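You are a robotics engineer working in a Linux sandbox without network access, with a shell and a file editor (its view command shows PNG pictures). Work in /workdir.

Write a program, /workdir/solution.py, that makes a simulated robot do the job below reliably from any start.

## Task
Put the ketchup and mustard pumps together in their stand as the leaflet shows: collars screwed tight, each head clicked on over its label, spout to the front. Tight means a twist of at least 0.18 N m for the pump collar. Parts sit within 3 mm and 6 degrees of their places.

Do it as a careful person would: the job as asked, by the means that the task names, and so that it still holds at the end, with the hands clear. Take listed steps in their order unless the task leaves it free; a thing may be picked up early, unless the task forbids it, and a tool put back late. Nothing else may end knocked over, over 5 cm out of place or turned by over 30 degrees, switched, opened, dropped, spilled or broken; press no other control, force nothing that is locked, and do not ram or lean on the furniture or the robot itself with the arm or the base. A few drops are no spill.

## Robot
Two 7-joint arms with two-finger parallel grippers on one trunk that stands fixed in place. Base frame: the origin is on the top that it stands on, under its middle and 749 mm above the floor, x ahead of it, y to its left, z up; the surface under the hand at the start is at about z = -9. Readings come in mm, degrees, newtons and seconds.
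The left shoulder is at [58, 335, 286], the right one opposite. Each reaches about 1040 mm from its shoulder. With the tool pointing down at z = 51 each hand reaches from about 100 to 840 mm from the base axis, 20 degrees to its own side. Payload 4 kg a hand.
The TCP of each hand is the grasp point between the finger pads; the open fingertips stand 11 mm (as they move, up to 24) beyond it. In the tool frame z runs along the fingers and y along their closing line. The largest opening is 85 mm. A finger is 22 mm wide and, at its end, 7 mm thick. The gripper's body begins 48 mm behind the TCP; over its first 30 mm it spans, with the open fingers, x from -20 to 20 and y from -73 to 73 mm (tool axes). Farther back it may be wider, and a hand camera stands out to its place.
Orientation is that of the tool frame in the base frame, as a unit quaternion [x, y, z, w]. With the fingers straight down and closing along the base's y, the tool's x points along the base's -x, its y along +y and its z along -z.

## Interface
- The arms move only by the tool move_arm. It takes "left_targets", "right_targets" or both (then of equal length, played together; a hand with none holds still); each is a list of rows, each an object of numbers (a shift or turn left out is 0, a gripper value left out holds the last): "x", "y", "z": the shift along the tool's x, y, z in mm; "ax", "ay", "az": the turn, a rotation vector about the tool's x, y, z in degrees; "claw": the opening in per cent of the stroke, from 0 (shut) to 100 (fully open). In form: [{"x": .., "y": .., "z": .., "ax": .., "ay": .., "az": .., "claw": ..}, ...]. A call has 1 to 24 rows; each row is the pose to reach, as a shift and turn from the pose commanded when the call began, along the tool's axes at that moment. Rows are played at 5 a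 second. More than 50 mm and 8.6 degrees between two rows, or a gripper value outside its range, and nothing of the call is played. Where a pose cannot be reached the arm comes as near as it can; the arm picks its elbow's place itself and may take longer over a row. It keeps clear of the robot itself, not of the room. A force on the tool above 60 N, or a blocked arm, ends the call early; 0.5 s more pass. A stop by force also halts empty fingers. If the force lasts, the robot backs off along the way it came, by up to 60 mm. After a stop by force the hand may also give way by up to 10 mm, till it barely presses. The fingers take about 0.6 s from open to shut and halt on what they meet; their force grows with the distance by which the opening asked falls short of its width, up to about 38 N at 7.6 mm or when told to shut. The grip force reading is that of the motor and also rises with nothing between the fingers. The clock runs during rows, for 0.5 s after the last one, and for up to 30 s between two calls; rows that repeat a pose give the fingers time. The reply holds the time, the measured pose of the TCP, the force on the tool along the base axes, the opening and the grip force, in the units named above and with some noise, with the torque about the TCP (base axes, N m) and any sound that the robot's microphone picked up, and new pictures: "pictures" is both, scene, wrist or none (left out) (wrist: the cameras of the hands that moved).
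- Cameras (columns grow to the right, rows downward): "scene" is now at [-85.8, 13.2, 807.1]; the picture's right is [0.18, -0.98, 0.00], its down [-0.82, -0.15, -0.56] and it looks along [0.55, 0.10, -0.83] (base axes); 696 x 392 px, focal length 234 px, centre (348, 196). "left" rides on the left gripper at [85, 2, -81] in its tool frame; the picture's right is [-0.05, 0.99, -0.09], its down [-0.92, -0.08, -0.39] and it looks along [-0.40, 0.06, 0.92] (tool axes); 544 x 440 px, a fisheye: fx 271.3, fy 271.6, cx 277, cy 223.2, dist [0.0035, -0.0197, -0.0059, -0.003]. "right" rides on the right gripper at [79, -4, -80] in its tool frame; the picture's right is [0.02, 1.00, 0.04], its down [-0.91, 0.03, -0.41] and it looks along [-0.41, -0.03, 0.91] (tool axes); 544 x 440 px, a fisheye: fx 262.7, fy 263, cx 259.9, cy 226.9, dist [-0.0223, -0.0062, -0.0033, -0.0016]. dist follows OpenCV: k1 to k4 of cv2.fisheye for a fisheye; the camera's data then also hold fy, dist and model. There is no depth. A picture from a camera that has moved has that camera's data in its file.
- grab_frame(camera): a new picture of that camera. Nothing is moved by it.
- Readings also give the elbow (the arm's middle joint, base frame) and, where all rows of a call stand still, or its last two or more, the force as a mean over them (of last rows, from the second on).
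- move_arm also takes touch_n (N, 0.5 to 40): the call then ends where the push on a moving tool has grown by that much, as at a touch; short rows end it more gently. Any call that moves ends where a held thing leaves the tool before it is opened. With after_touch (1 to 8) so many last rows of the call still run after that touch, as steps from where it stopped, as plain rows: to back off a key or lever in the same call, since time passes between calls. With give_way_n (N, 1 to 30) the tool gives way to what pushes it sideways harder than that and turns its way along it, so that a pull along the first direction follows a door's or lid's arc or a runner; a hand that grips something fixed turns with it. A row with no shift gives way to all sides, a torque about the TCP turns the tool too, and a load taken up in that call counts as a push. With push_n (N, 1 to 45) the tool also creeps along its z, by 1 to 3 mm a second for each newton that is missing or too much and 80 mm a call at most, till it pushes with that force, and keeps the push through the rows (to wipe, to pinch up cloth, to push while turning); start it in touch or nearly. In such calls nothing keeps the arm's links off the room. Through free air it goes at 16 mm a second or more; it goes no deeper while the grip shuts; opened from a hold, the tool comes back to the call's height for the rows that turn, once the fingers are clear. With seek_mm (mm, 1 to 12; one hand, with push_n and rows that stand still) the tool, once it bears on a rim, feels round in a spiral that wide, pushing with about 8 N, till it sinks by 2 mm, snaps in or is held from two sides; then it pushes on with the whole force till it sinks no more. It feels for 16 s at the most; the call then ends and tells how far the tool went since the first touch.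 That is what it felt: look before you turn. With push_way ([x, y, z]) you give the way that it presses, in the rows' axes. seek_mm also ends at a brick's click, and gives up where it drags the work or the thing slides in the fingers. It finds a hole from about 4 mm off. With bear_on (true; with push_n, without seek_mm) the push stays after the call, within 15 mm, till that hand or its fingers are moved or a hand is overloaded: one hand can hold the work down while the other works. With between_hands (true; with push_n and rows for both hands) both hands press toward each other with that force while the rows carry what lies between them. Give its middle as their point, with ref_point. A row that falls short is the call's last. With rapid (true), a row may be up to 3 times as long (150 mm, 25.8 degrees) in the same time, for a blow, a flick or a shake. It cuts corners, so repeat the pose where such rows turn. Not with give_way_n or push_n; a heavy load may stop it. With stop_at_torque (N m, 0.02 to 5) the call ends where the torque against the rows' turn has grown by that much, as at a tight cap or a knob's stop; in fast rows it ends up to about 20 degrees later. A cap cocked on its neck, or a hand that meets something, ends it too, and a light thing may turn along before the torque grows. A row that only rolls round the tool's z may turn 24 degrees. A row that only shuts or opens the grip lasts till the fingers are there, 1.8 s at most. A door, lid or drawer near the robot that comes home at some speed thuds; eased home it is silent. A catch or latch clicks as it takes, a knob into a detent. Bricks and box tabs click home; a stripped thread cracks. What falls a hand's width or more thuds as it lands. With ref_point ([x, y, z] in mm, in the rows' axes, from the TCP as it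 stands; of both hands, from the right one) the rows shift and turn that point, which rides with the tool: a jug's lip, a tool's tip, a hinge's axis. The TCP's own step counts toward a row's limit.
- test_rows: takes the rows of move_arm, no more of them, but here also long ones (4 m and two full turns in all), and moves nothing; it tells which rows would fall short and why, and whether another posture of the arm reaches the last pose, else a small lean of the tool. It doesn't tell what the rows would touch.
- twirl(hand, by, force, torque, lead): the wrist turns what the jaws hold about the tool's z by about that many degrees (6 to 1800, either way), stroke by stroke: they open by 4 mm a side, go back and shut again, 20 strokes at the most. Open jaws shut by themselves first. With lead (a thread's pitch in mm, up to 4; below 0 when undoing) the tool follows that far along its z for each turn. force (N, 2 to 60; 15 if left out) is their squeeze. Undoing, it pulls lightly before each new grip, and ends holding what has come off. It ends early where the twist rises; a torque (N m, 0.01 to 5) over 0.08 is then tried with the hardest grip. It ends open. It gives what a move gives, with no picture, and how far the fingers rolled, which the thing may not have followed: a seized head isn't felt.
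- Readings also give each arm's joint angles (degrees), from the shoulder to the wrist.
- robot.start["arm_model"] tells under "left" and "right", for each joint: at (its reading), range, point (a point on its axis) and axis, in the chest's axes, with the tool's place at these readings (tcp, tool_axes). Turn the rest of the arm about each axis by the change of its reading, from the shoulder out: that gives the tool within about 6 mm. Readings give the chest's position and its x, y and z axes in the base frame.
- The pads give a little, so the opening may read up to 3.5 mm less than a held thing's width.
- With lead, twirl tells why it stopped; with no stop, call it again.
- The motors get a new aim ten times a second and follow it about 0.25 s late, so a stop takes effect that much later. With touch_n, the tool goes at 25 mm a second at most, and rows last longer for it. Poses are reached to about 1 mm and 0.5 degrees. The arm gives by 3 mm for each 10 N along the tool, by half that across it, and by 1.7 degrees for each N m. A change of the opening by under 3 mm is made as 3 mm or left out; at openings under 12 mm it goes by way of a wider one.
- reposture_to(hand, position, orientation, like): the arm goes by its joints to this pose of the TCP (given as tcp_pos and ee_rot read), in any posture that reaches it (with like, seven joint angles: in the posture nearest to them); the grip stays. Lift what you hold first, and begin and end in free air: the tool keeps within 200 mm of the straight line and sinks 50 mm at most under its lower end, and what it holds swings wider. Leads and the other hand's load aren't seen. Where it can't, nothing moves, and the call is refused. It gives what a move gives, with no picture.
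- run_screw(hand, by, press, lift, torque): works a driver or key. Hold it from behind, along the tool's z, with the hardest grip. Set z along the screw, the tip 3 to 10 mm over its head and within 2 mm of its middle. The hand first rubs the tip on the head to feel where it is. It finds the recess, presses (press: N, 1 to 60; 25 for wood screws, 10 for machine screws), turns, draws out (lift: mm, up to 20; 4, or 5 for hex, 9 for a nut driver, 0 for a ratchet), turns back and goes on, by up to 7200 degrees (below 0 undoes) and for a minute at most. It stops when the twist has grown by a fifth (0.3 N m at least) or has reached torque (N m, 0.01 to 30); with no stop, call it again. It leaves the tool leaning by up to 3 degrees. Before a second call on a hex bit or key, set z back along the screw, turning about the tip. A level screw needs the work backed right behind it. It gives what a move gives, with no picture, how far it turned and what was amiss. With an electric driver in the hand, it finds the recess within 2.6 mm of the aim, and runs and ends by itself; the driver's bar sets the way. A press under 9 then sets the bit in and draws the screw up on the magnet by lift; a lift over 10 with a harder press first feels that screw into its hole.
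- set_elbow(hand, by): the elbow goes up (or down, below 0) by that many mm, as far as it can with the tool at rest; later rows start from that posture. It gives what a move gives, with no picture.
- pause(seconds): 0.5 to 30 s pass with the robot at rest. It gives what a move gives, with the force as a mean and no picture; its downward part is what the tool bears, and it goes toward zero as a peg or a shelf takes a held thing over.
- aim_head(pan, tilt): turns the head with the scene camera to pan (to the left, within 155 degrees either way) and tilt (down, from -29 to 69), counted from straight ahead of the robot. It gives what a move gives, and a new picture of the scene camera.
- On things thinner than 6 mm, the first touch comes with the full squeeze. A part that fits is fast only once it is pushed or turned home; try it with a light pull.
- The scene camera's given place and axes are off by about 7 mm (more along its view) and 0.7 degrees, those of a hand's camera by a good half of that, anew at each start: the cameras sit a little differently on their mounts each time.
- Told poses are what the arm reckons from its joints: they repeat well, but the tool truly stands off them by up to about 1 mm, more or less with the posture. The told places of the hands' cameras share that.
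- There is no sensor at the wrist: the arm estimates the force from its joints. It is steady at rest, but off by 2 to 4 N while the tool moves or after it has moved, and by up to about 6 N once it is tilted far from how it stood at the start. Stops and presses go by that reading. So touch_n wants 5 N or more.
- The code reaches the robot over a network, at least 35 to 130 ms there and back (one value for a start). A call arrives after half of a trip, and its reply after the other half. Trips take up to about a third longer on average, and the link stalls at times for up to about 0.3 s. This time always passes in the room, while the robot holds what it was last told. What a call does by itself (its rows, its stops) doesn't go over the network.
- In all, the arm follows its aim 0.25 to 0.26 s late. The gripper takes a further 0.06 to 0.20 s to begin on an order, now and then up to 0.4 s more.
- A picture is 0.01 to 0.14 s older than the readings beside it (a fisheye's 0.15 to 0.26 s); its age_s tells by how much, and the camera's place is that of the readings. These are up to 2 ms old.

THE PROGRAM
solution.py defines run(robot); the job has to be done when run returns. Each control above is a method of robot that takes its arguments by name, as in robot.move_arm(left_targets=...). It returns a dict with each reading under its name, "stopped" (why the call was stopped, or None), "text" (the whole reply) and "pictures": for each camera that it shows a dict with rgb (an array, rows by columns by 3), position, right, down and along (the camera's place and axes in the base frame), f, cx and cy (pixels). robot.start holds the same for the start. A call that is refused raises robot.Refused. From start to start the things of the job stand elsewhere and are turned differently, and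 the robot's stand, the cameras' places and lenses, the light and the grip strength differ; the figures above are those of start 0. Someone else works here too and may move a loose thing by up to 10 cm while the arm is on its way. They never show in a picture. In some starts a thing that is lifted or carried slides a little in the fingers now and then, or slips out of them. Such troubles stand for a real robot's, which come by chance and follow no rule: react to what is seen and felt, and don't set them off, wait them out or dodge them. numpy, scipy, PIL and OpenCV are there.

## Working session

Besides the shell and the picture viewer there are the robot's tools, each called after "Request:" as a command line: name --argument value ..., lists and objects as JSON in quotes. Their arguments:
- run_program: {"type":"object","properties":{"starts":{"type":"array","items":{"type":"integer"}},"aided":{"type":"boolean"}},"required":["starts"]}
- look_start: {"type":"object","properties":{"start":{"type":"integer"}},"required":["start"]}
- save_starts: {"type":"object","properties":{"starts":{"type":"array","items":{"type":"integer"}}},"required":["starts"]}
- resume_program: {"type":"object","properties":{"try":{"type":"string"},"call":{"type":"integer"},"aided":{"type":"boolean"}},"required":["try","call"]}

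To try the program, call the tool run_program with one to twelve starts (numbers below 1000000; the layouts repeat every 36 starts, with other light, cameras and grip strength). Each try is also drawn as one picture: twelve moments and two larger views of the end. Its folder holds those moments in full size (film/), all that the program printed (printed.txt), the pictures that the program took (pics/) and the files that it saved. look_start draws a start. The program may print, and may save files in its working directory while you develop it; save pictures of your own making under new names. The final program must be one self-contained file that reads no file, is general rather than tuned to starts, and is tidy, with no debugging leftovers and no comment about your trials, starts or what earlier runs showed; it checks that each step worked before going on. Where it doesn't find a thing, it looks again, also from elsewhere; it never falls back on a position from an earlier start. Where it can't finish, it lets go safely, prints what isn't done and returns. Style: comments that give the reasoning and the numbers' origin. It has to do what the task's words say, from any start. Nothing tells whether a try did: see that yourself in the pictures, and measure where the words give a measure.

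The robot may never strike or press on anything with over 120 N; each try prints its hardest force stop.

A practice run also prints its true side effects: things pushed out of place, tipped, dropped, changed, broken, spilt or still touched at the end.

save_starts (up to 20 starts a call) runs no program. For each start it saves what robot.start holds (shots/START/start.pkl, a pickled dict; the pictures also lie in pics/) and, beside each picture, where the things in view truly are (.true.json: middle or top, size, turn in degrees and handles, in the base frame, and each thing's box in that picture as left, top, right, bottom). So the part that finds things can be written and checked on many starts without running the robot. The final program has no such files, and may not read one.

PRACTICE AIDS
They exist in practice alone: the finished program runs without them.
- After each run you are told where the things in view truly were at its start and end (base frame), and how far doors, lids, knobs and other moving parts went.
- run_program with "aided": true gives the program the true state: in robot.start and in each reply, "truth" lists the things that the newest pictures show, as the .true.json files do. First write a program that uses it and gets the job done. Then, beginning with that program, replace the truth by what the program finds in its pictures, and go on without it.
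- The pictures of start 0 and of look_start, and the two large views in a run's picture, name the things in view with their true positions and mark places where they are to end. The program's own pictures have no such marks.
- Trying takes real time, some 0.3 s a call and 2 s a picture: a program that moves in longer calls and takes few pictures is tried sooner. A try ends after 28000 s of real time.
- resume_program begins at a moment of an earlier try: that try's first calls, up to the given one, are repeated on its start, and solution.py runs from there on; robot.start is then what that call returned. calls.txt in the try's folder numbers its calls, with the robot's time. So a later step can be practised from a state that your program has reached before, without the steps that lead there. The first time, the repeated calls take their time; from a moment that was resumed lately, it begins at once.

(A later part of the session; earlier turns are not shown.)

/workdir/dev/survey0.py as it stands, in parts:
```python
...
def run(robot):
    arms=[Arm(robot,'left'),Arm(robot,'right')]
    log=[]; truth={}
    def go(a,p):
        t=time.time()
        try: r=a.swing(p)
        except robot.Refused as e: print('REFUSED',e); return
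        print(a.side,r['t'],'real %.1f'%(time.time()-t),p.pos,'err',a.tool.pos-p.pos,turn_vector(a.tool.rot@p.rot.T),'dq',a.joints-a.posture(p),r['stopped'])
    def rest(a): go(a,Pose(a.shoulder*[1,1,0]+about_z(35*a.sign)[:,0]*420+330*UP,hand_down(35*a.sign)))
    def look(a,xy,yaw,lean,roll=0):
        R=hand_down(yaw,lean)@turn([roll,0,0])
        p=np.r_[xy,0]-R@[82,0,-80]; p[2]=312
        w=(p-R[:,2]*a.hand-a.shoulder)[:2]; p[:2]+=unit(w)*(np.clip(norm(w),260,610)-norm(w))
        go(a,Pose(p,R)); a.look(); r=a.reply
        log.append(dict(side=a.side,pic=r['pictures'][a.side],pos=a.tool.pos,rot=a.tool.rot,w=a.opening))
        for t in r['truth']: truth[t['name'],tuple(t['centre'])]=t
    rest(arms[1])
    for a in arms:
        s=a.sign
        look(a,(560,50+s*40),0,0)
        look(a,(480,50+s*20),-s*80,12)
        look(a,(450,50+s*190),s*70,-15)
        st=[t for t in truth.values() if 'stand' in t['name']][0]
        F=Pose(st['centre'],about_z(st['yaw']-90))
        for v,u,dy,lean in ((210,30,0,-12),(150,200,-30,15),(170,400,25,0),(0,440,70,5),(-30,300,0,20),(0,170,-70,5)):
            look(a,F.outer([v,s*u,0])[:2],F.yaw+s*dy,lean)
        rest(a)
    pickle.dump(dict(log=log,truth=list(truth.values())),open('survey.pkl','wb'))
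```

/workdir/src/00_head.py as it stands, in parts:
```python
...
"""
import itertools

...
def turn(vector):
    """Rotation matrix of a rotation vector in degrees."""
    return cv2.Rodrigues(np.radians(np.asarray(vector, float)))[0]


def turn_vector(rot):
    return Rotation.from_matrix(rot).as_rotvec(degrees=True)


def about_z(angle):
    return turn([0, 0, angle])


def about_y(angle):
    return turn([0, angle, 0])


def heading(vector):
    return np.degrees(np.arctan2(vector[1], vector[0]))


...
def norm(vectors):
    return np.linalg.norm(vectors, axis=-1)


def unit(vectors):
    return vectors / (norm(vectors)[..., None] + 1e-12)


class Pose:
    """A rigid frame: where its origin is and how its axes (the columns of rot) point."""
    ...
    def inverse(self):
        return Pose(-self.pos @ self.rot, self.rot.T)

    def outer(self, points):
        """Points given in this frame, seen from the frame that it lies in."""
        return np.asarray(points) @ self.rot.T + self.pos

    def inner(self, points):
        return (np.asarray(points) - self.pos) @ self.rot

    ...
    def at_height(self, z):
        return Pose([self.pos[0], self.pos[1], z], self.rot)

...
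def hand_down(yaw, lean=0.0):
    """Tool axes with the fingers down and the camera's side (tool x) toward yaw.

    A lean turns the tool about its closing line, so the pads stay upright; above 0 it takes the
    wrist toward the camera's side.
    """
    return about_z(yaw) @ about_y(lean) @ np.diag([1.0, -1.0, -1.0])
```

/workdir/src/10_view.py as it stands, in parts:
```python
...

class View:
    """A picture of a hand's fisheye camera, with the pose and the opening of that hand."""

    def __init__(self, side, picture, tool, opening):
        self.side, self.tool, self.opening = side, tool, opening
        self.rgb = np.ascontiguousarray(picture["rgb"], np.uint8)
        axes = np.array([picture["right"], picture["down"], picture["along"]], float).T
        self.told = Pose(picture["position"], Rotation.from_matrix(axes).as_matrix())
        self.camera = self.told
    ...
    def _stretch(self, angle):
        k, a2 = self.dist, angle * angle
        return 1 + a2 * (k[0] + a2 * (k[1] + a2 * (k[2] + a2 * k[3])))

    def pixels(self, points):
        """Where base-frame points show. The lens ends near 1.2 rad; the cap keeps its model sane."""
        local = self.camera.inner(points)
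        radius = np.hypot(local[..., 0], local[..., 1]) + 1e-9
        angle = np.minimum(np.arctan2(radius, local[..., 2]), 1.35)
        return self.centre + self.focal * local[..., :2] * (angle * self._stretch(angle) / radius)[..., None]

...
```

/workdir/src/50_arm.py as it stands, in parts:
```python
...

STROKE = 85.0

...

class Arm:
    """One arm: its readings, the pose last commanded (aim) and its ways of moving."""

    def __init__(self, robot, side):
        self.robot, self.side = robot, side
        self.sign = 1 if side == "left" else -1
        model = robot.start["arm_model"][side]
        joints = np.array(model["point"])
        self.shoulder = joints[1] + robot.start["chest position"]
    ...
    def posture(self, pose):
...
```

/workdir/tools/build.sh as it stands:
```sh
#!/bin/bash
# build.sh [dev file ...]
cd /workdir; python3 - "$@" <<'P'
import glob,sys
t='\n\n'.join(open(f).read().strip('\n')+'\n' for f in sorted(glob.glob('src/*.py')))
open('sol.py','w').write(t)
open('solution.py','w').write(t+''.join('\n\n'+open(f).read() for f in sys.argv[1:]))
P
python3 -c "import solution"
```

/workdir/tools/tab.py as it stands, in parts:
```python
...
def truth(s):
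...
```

```bash
cd /workdir
cat > src/05_hand.py <<'E'
# ---------------------------------------------------------------- the hand's shape

STROKE = 85.0


def finger_reach(opening):
    """How far the fingertips stand beyond the TCP: 11 mm open, 24 shut, swinging on 57 mm links."""
    return np.sqrt(57.15 ** 2 - (opening / 2 - 5.6) ** 2) - 32.6


def along_outline(corners, step):
    """Points at most `step` apart round a closed outline, its corners among them."""
    corners = np.asarray(corners, float)
    return np.vstack([np.linspace(a, b, int(norm(b - a) / step) + 1, endpoint=False)
                      for a, b in zip(corners, np.roll(corners, -1, 0))])


@functools.lru_cache(None)
def hand_pieces(opening):
    """The hand as convex pieces, each a cloud of surface points in the tool frame.

    The sizes are those of the robot's description, the rest as one hand's camera sees the other.
    """
    pad, tip = opening / 2, finger_reach(opening)

    def prism(outline, x_from, x_to, step):
        rim = along_outline(outline, step)
        return np.array([(x, y, z) for x in np.linspace(x_from, x_to, int((x_to - x_from) / step) + 2) for y, z in rim])

    finger = [
        prism([(pad, tip), (pad + 7, tip), (pad + 13, tip - 5), (pad + 15, tip - 38), (pad, tip - 38)], -11, 11, 4),
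        prism([(pad + 2, tip - 38), (pad + 15, tip - 35), (pad + 33, tip - 47), (pad + 33, tip - 57),
               (pad + 2, tip - 52)], -14, 14, 6),
        prism([(pad + 1, tip - 40), (pad + 14, tip - 40), (pad + 14, tip - 50), (20, -82), (6, -76)], -20, 20, 6),
        prism([(pad + 20, tip - 50), (pad + 33, tip - 50), (74, tip - 92), (58, tip - 98)], -14, 14, 6),
    ]
    body = [prism([(-22, -62), (22, -62), (44, -80), (44, -140), (-44, -140), (-44, -80)], -38, 38, 8),
            prism([(-22, -72), (22, -72), (22, -130), (-22, -130)], 38, 104, 8),      # the camera's housing
            prism([(-48, -130), (48, -130), (48, -250), (-48, -250)], -72, 72, 20)]    # the wrist
    return finger + [piece * [1, -1, 1] for piece in finger] + body
E
sed -i 's/^import itertools/import functools\nimport itertools/' src/00_head.py
python3 - <<'E'
s=open('/workdir/src/50_arm.py').read()
a=s.index('STROKE = 85.0'); b=s.index('class Arm')
open('/workdir/src/50_arm.py','w').write(s[:a]+s[b:])
E
cat >> src/10_view.py <<'E'

    def free_mask(self, margin):
        """Pixels that show the room: inside the lens's circle and not on the hand, by a margin."""
        rows, columns = np.indices(self.rgb.shape[:2])
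        radius = norm((np.stack([columns, rows], -1) - self.centre) / self.focal)
        mask = (radius < LENS_ANGLE * self._stretch(LENS_ANGLE)).astype(np.uint8)
        for piece in hand_pieces(round(self.opening))[:-2]:
            cv2.fillConvexPoly(mask, cv2.convexHull(np.rint(self.pixels(self.tool.outer(piece))).astype(np.int32)), 0)
        return cv2.erode(mask, np.ones((2 * margin + 1,) * 2, np.uint8), borderValue=0)
E
sed -i 's/^class View:/LENS_ANGLE = 1.0    # rad; the fisheye pictures are black from a little beyond this on\n\n\nclass View:/' src/10_view.py
cat > src/15_calib.py <<'E'
# ---------------------------------------------------------------- where the cameras truly sit

def ray_gaps(pos_a, ray_a, pos_b, ray_b):
    """The angle (rad) by which two lines of sight miss each other."""
    base = unit(pos_b - pos_a)
    normal_a, normal_b = np.cross(base, ray_a), np.cross(base, ray_b)
    return (normal_a * ray_b).sum(-1) / np.sqrt((normal_a ** 2 + normal_b ** 2).sum(-1))


def matched_rays(views):
    """Spots that two pictures share, as (numbers of the two views, the two rays in camera axes)."""
    sift = cv2.SIFT_create(nfeatures=1200, contrastThreshold=0.015, enable_precise_upscale=True)
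    spots = []
    for view in views:
        keys, looks = sift.detectAndCompute(cv2.cvtColor(view.rgb, cv2.COLOR_RGB2GRAY), view.free_mask(12))
        if looks is None:
            keys, looks = [], np.zeros((0, 128), np.float32)
        spots.append((view.rays(np.array([key.pt for key in keys]).reshape(-1, 2)), unit(np.sqrt(looks))))
    pairs, rays = [], []
    for a, b in itertools.combinations(range(len(views)), 2):
        (rays_a, looks_a), (rays_b, looks_b) = spots[a], spots[b]
        cam_a, cam_b = views[a].told, views[b].told
        if min(len(rays_a), len(rays_b)) < 2 or not 40 < norm(cam_a.pos - cam_b.pos) < 400:
            continue
        likeness = looks_a @ looks_b.T
        best = likeness.argmax(1)
        second, first = np.partition(likeness, -2, axis=1)[:, -2:].T
        # Mutual and clearly best, and within the 1.5 degrees that the told poses may be off.
        good = (likeness.argmax(0)[best] == np.arange(len(best))) & (1 - first < 0.6 * (1 - second))
        good &= abs(ray_gaps(cam_a.pos, rays_a @ cam_a.rot.T, cam_b.pos, rays_b[best] @ cam_b.rot.T)) < 0.026
        pairs.append(np.tile([a, b], (good.sum(), 1)))
        rays.append(np.stack([rays_a[good], rays_b[best[good]]], 1))
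    return np.vstack(pairs), np.vstack(rays)


def calibrate(views):
    """Each hand's camera correction (a Pose in the told camera's frame) that makes the views agree.

    The told places are off by some 4 mm and 0.4 degrees, far more than the parts' play. Each view
    may also stray a little by itself, as the arm stands up to 1 mm off what it reckons.
    """
    pairs, rays = matched_rays(views)
    sides = sorted({view.side for view in views})
    hand_of = np.array([sides.index(view.side) for view in views])
    told_pos, told_rot = np.array([v.told.pos for v in views]), np.array([v.told.rot for v in views])
    spread = np.array([[4, 4, 6, .4, .4, .4]] * len(sides) + [[VS, VS, VS, VR, VR, VR]] * len(views))

    def gaps(offsets):
        """offsets: shift and turn of the first and of the second camera of every pair."""
        ends = []
        for end, offset in enumerate(offsets):
            pos = told_pos + np.einsum("nij,nj->ni", told_rot, offset[:, :3])
            rot = told_rot @ Rotation.from_rotvec(offset[:, 3:], degrees=True).as_matrix()
            ends += [pos[pairs[:, end]], np.einsum("nij,nj->ni", rot[pairs[:, end]], rays[:, end])]
        return ray_gaps(*ends)

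    state, each = np.zeros_like(spread), np.arange(len(pairs))
    for noise in (8e-3, 4e-3, 2e-3, 1e-3, 1e-3, 1e-3, 1e-3, 1e-3):   # rad; 1e-3 is a quarter pixel
        offset = state[hand_of] + state[len(sides):]
        gap = gaps([offset, offset])
        slopes = np.zeros((len(pairs),) + state.shape)
        for end, axis in itertools.product(range(2), range(6)):
            nudged = [offset + 0.01 * np.eye(6)[axis] * (k == end) for k in range(2)]
            slope = (gaps(nudged) - gap) / 0.01
            slopes[each, hand_of[pairs[:, end]], axis] += slope
            slopes[each, len(sides) + pairs[:, end], axis] += slope
        slopes = slopes.reshape(len(pairs), -1)
        weighted = slopes.T / (noise ** 2 + gap ** 2) / 2
        prior = spread.ravel() ** -2
        state -= np.linalg.solve(weighted @ slopes + np.diag(prior),
                                 weighted @ gap + prior * state.ravel()).reshape(state.shape)
    calibrate.info = (len(pairs), np.median(abs(gap)), np.sqrt(np.diag(np.linalg.inv(weighted @ slopes + np.diag(prior))))[:12], state[2:].std(0))  # DEBUG
    return {side: Pose(offset[:3], turn(offset[3:])) for side, offset in zip(sides, state)}
VS,VR=.25,.03  # DEBUG
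E
tools/build.sh; cat > tools/data.py <<'E'
import sys,pickle,glob,time; sys.path.insert(0,'/workdir')
import sol; from sol import *
np.set_printoptions(suppress=True,precision=2,linewidth=200)
def mkview(e): return View(e['side'],e['pic'],Pose(e['pos'],e['rot']),e['w'])
def load(d):
    D=pickle.load(open(d+'/survey.pkl','rb'))
    return [mkview(e) for e in D['log']],D['truth']
def save(ims,cols,f='/workdir/m.png'):
    h=max(i.shape[0] for i in ims); w=max(i.shape[1] for i in ims)
    W=np.zeros((h*((len(ims)+cols-1)//cols),w*cols,3),np.uint8)
    for k,i in enumerate(ims):
        if i.ndim==2: i=np.dstack([i]*3)
        W[k//cols*h:k//cols*h+i.shape[0],k%cols*w:k%cols*w+i.shape[1]]=np.clip(i,0,255)
    cv2.imwrite(f,W[...,::-1])
E
cat > /tmp/t.py <<'E'
import sys; sys.path.insert(0,'/workdir/tools')
from data import *
ims=[]
for d in sorted(glob.glob('/workdir/runs/009*')):
    V,T=load(d); t=time.time(); c=calibrate(V); print(d,time.time()-t,calibrate.info)
    for s in c:
        print(s,c[s].pos,turn_vector(c[s].rot))
        c1=calibrate([v for v in V if v.side==s])[s]; print('  alone',c1.pos,turn_vector(c1.rot))
        v=[v for v in V if v.side==s][4]; v.camera=v.told@c[s]; print('  in tool',(v.tool.inverse()@v.camera).pos)
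        g=v.rgb.max(2); rr=norm(v.rays(np.stack(np.indices(g.shape)[::-1],-1).astype(float))[...,:2]); print('  lens',np.arcsin(np.percentile(rr[g>40],99.97)))
        im=cv2.resize(v.rgb,None,fx=3,fy=3,interpolation=cv2.INTER_CUBIC); im=(255*(im/255.)**.6).astype(np.uint8)
        m=cv2.resize(v.free_mask(0),None,fx=3,fy=3,interpolation=cv2.INTER_NEAREST); im[cv2.morphologyEx(m,cv2.MORPH_GRADIENT,np.ones((2,2)))>0]=(0,255,0)
        tip=finger_reach(85.2)
        for y in(42.6,-42.6):
            for x in (11,-11):
                for z in (tip,tip-37.5):
                    p=(v.pixels(v.tool.outer([x,y,z]))+.5)*3-.5; cv2.circle(im,tuple(np.rint(p).astype(int).tolist()),2,(255,0,0),-1)
        ims.append(np.hstack([im[int(p[1]*3)-170:int(p[1]*3)+230,int(p[0]*3)-220:int(p[0]*3)+220] for p in v.pixels(v.tool.outer([[0,-48,-8],[0,48,-8]]))]))
save(ims,2)
E
python3 /tmp/t.py
```

```text
/workdir/runs/009_start2 1.0855374336242676 (4575, np.float64(0.0006548852980006966), array([0.24, 0.42, 0.45, 0.04, 0.03, 0.03, 0.19, 0.3 , 0.46, 0.02, 0.02, 0.03]), array([0.11, 0.08, 0.17, 0.01, 0.01, 0.01]))
left [1.88 1.34 7.44] [-0.44 -0.39 -0.21]
  alone [1.13 2.9  6.56] [-0.39 -0.32 -0.15]
  in tool [ 71.71   4.25 -76.74]
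  lens 1.1258228326912068
right [-1.85  1.07 -7.65] [ 0.12  0.49 -0.11]
  alone [-1.54  0.9  -7.41] [ 0.14  0.44 -0.05]
  in tool [ 80.     3.3  -89.82]
  lens 1.1269344576784535
/workdir/runs/009_start5 1.0554463863372803 (3084, np.float64(0.0008029712681499295), array([0.21, 0.34, 0.49, 0.03, 0.02, 0.03, 0.21, 0.36, 0.5 , 0.03, 0.03, 0.03]), array([0.08, 0.07, 0.08, 0.01, 0.01, 0.01]))
left [ 1.2  -3.25 -4.87] [ 0.35  0.52 -0.15]
  alone [ 1.24 -3.05 -5.1 ] [ 0.33  0.51 -0.09]
  in tool [ 90.85   3.65 -87.98]
  lens 1.126523680159426
right [-2.81 -3.87  9.37] [-0.14  0.12  0.  ]
  alone [-2.63 -3.8   9.11] [-0.15  0.1  -0.04]
  in tool [ 76.58  -2.42 -68.64]
  lens 1.1273837456898625
/workdir/runs/009_start6 0.9714257717132568 (3185, np.float64(0.0007944209760560224), array([0.23, 0.37, 0.51, 0.03, 0.03, 0.03, 0.22, 0.32, 0.49, 0.02, 0.03, 0.03]), array([0.1 , 0.11, 0.09, 0.01, 0.01, 0.01]))
left [ 0.65 -1.55 -8.13] [0.07 0.24 0.31]
  alone [ 0.33 -1.51 -8.68] [0.12 0.27 0.25]
  in tool [ 82.35  -4.3  -89.69]
  lens 1.12246413444109
right [ 1.01 -1.18 -4.43] [ 0.24  0.35 -0.07]
  alone [ 0.94 -1.47 -3.7 ] [ 0.22  0.37 -0.1 ]
  in tool [ 85.54   0.15 -87.65]
  lens 1.127488187975013
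```

View /workdir/m.png

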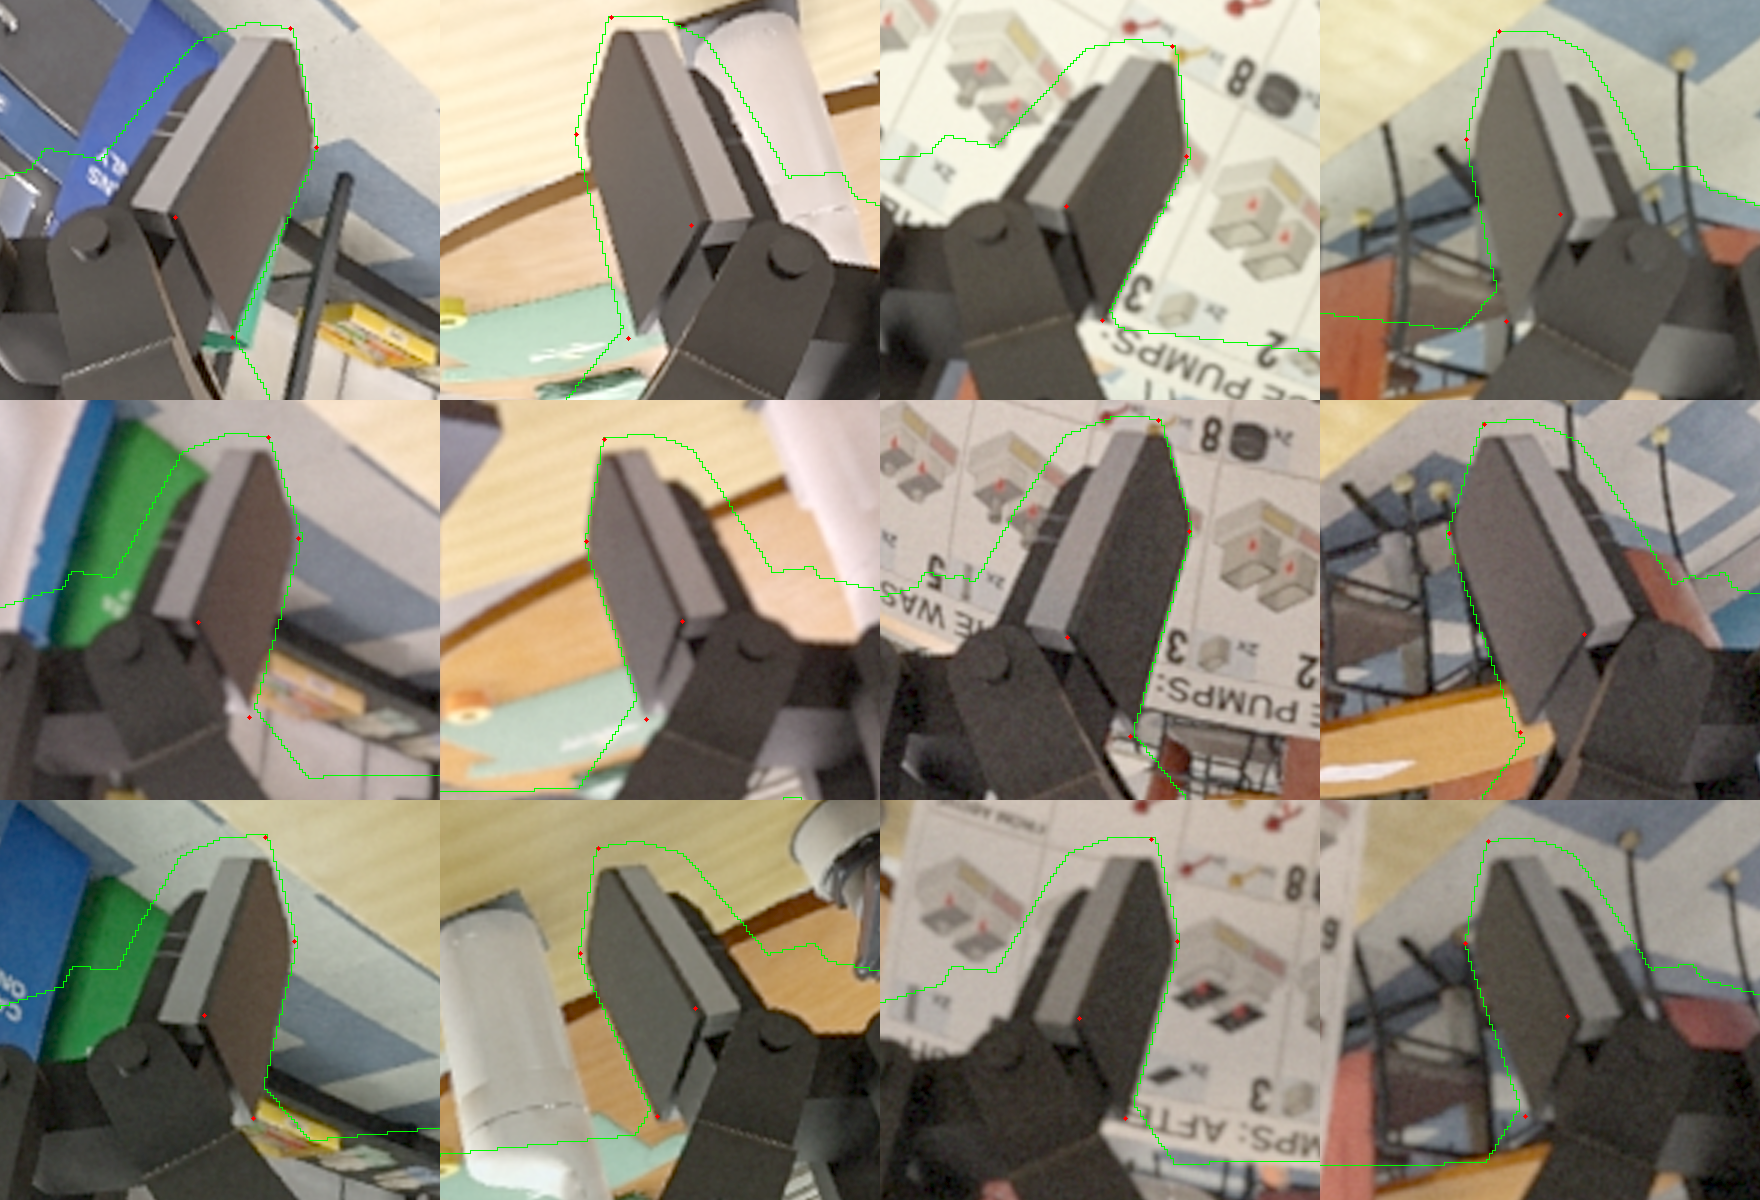

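```bash
cd /workdir
cat > /tmp/t.py <<'E'
import sys; sys.path.insert(0,'/workdir/tools')
from data import *
ims=[]
for d in sorted(glob.glob('/workdir/runs/009*')):
    V,T=load(d); c=calibrate(V)
    for v in V: v.camera=v.told@c[v.side]; v.m=v.free_mask(2)
    for name in ('spring','plunger','barrel','collar','head'):
      for t in [t for t in T if name in t['name']][:2]:
        x,y,_=t['centre']; z=t['foot_top_z'][1]
        if name=='head': x,y,_=np.array(t['centre'])-37*about_z(t['yaw']-90)[:,0]; z-=2
        g=np.arange(-49,49,.5); P=np.stack([x+0*g[None]-g[:,None],y-g[None]+0*g[:,None],np.full((len(g),len(g)),z)],-1)
        S=[]
        W=[v for v in V if norm(v.camera.pos[:2]-[x,y])<280]
        for v in W:
            m=v.pixels(P).astype(np.float32); im=cv2.remap(v.rgb,m,None,cv2.INTER_CUBIC).astype(float); im[cv2.remap(v.m,m,None,0)==0]=np.nan; S.append(im)
        a=np.nan_to_num(np.nanmedian(S,0))
        k=np.argmin([abs(norm(v.camera.pos[:2]-[x,y])-130)+1e3*np.isnan(s).mean() for v,s in zip(W,S)])
        ims.append(np.vstack([a,np.nan_to_num(S[k])]))
save(ims,10)
E
python3 /tmp/t.py 2>&1 | grep -v -i warn
```

```text
(no output)
```

View /workdir/m.png

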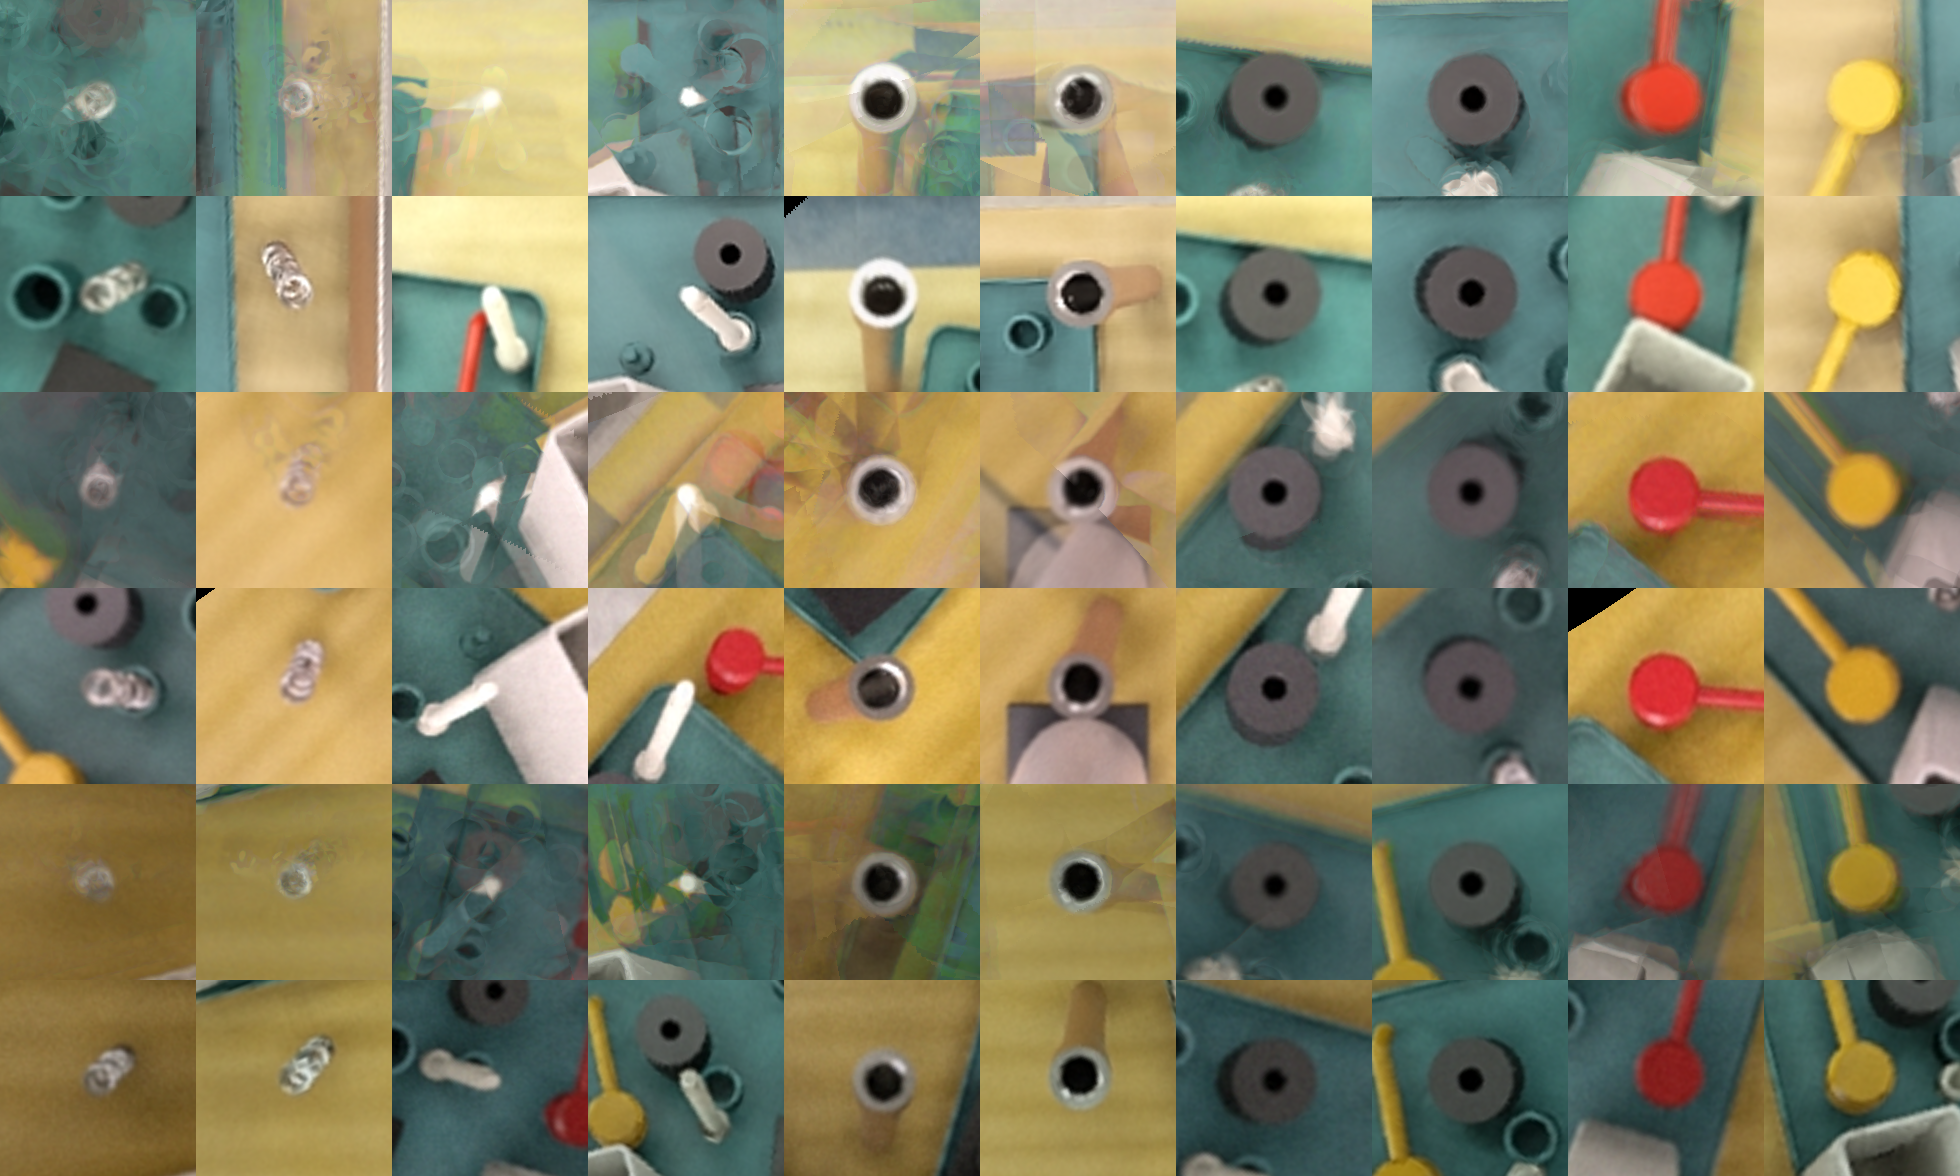

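```bash
cd /workdir; df -h . | tail -1
python3 - <<'E'
s=open('/workdir/dev/survey0.py').read()
s=s.replace("        print(a.side,r['t']","        if r['stopped']: print(a.side,r['t']")
s=s.replace("p[2]=312","p[2]=312; p[0]=max(p[0],210)")
s=s.replace("    pickle.dump(","""    n=len(log)
    for a in arms:
        for t in list(truth.values()):
            if not any(k in t['name'] for k in ('spring','plunger','head')): continue
            c=np.array(t['centre'])
            if F.inner(c)[1]*a.sign<0 or not 330<norm((c-a.shoulder)[:2])<660: continue
            R=hand_down(heading(c-a.shoulder))
            for p in (Pose(c-R[:,0]*70,R).at_height(170),Pose(c,R).at_height(150)):
                go(a,p); a.look(); log.append(dict(side=a.side,pic=a.reply['pictures'][a.side],pos=a.tool.pos,rot=a.tool.rot,w=a.opening))
            go(a,p.at_height(270))
        if abs(st['centre'][1]-28)<1 and a.sign==1:
            R=hand_down(-4); b=arms[1]
            go(a,Pose([585.8,380.6,200],R)); robot.move_arm(left_targets=[dict(claw=52)]*3+[dict(z=z) for z in (40,80,120,150,164,164)]+[dict(z=164,claw=0)]*5+[dict(z=z) for z in (150,110,70,30,0)])
            go(a,Pose([420,90,300],hand_down(0)))
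            go(b,Pose([450,-20,380],about_z(90)@np.diag([-1.,1,-1])@about_y(-67)))
            for p in (Pose([420,90,300],hand_down(0)),Pose([420,90,370],hand_down(0)),Pose([450,90,300],hand_down(90))):
                go(a,p); b.look(); log.append(dict(side=b.side,pic=b.reply['pictures'][b.side],pos=b.tool.pos,rot=b.tool.rot,w=b.opening,other=(a.tool.pos,a.tool.rot,a.opening),truth=b.reply['truth']))
            rest(b); break
        rest(a)
    pickle.dump(""").replace("dict(log=log,","dict(log=log[:n],close=log[n:],")
open('/workdir/dev/survey0.py','w').write(s)
E
tools/build.sh dev/survey0.py
```

```text
/dev/vda        252G  1.6G   80G   2% /
```

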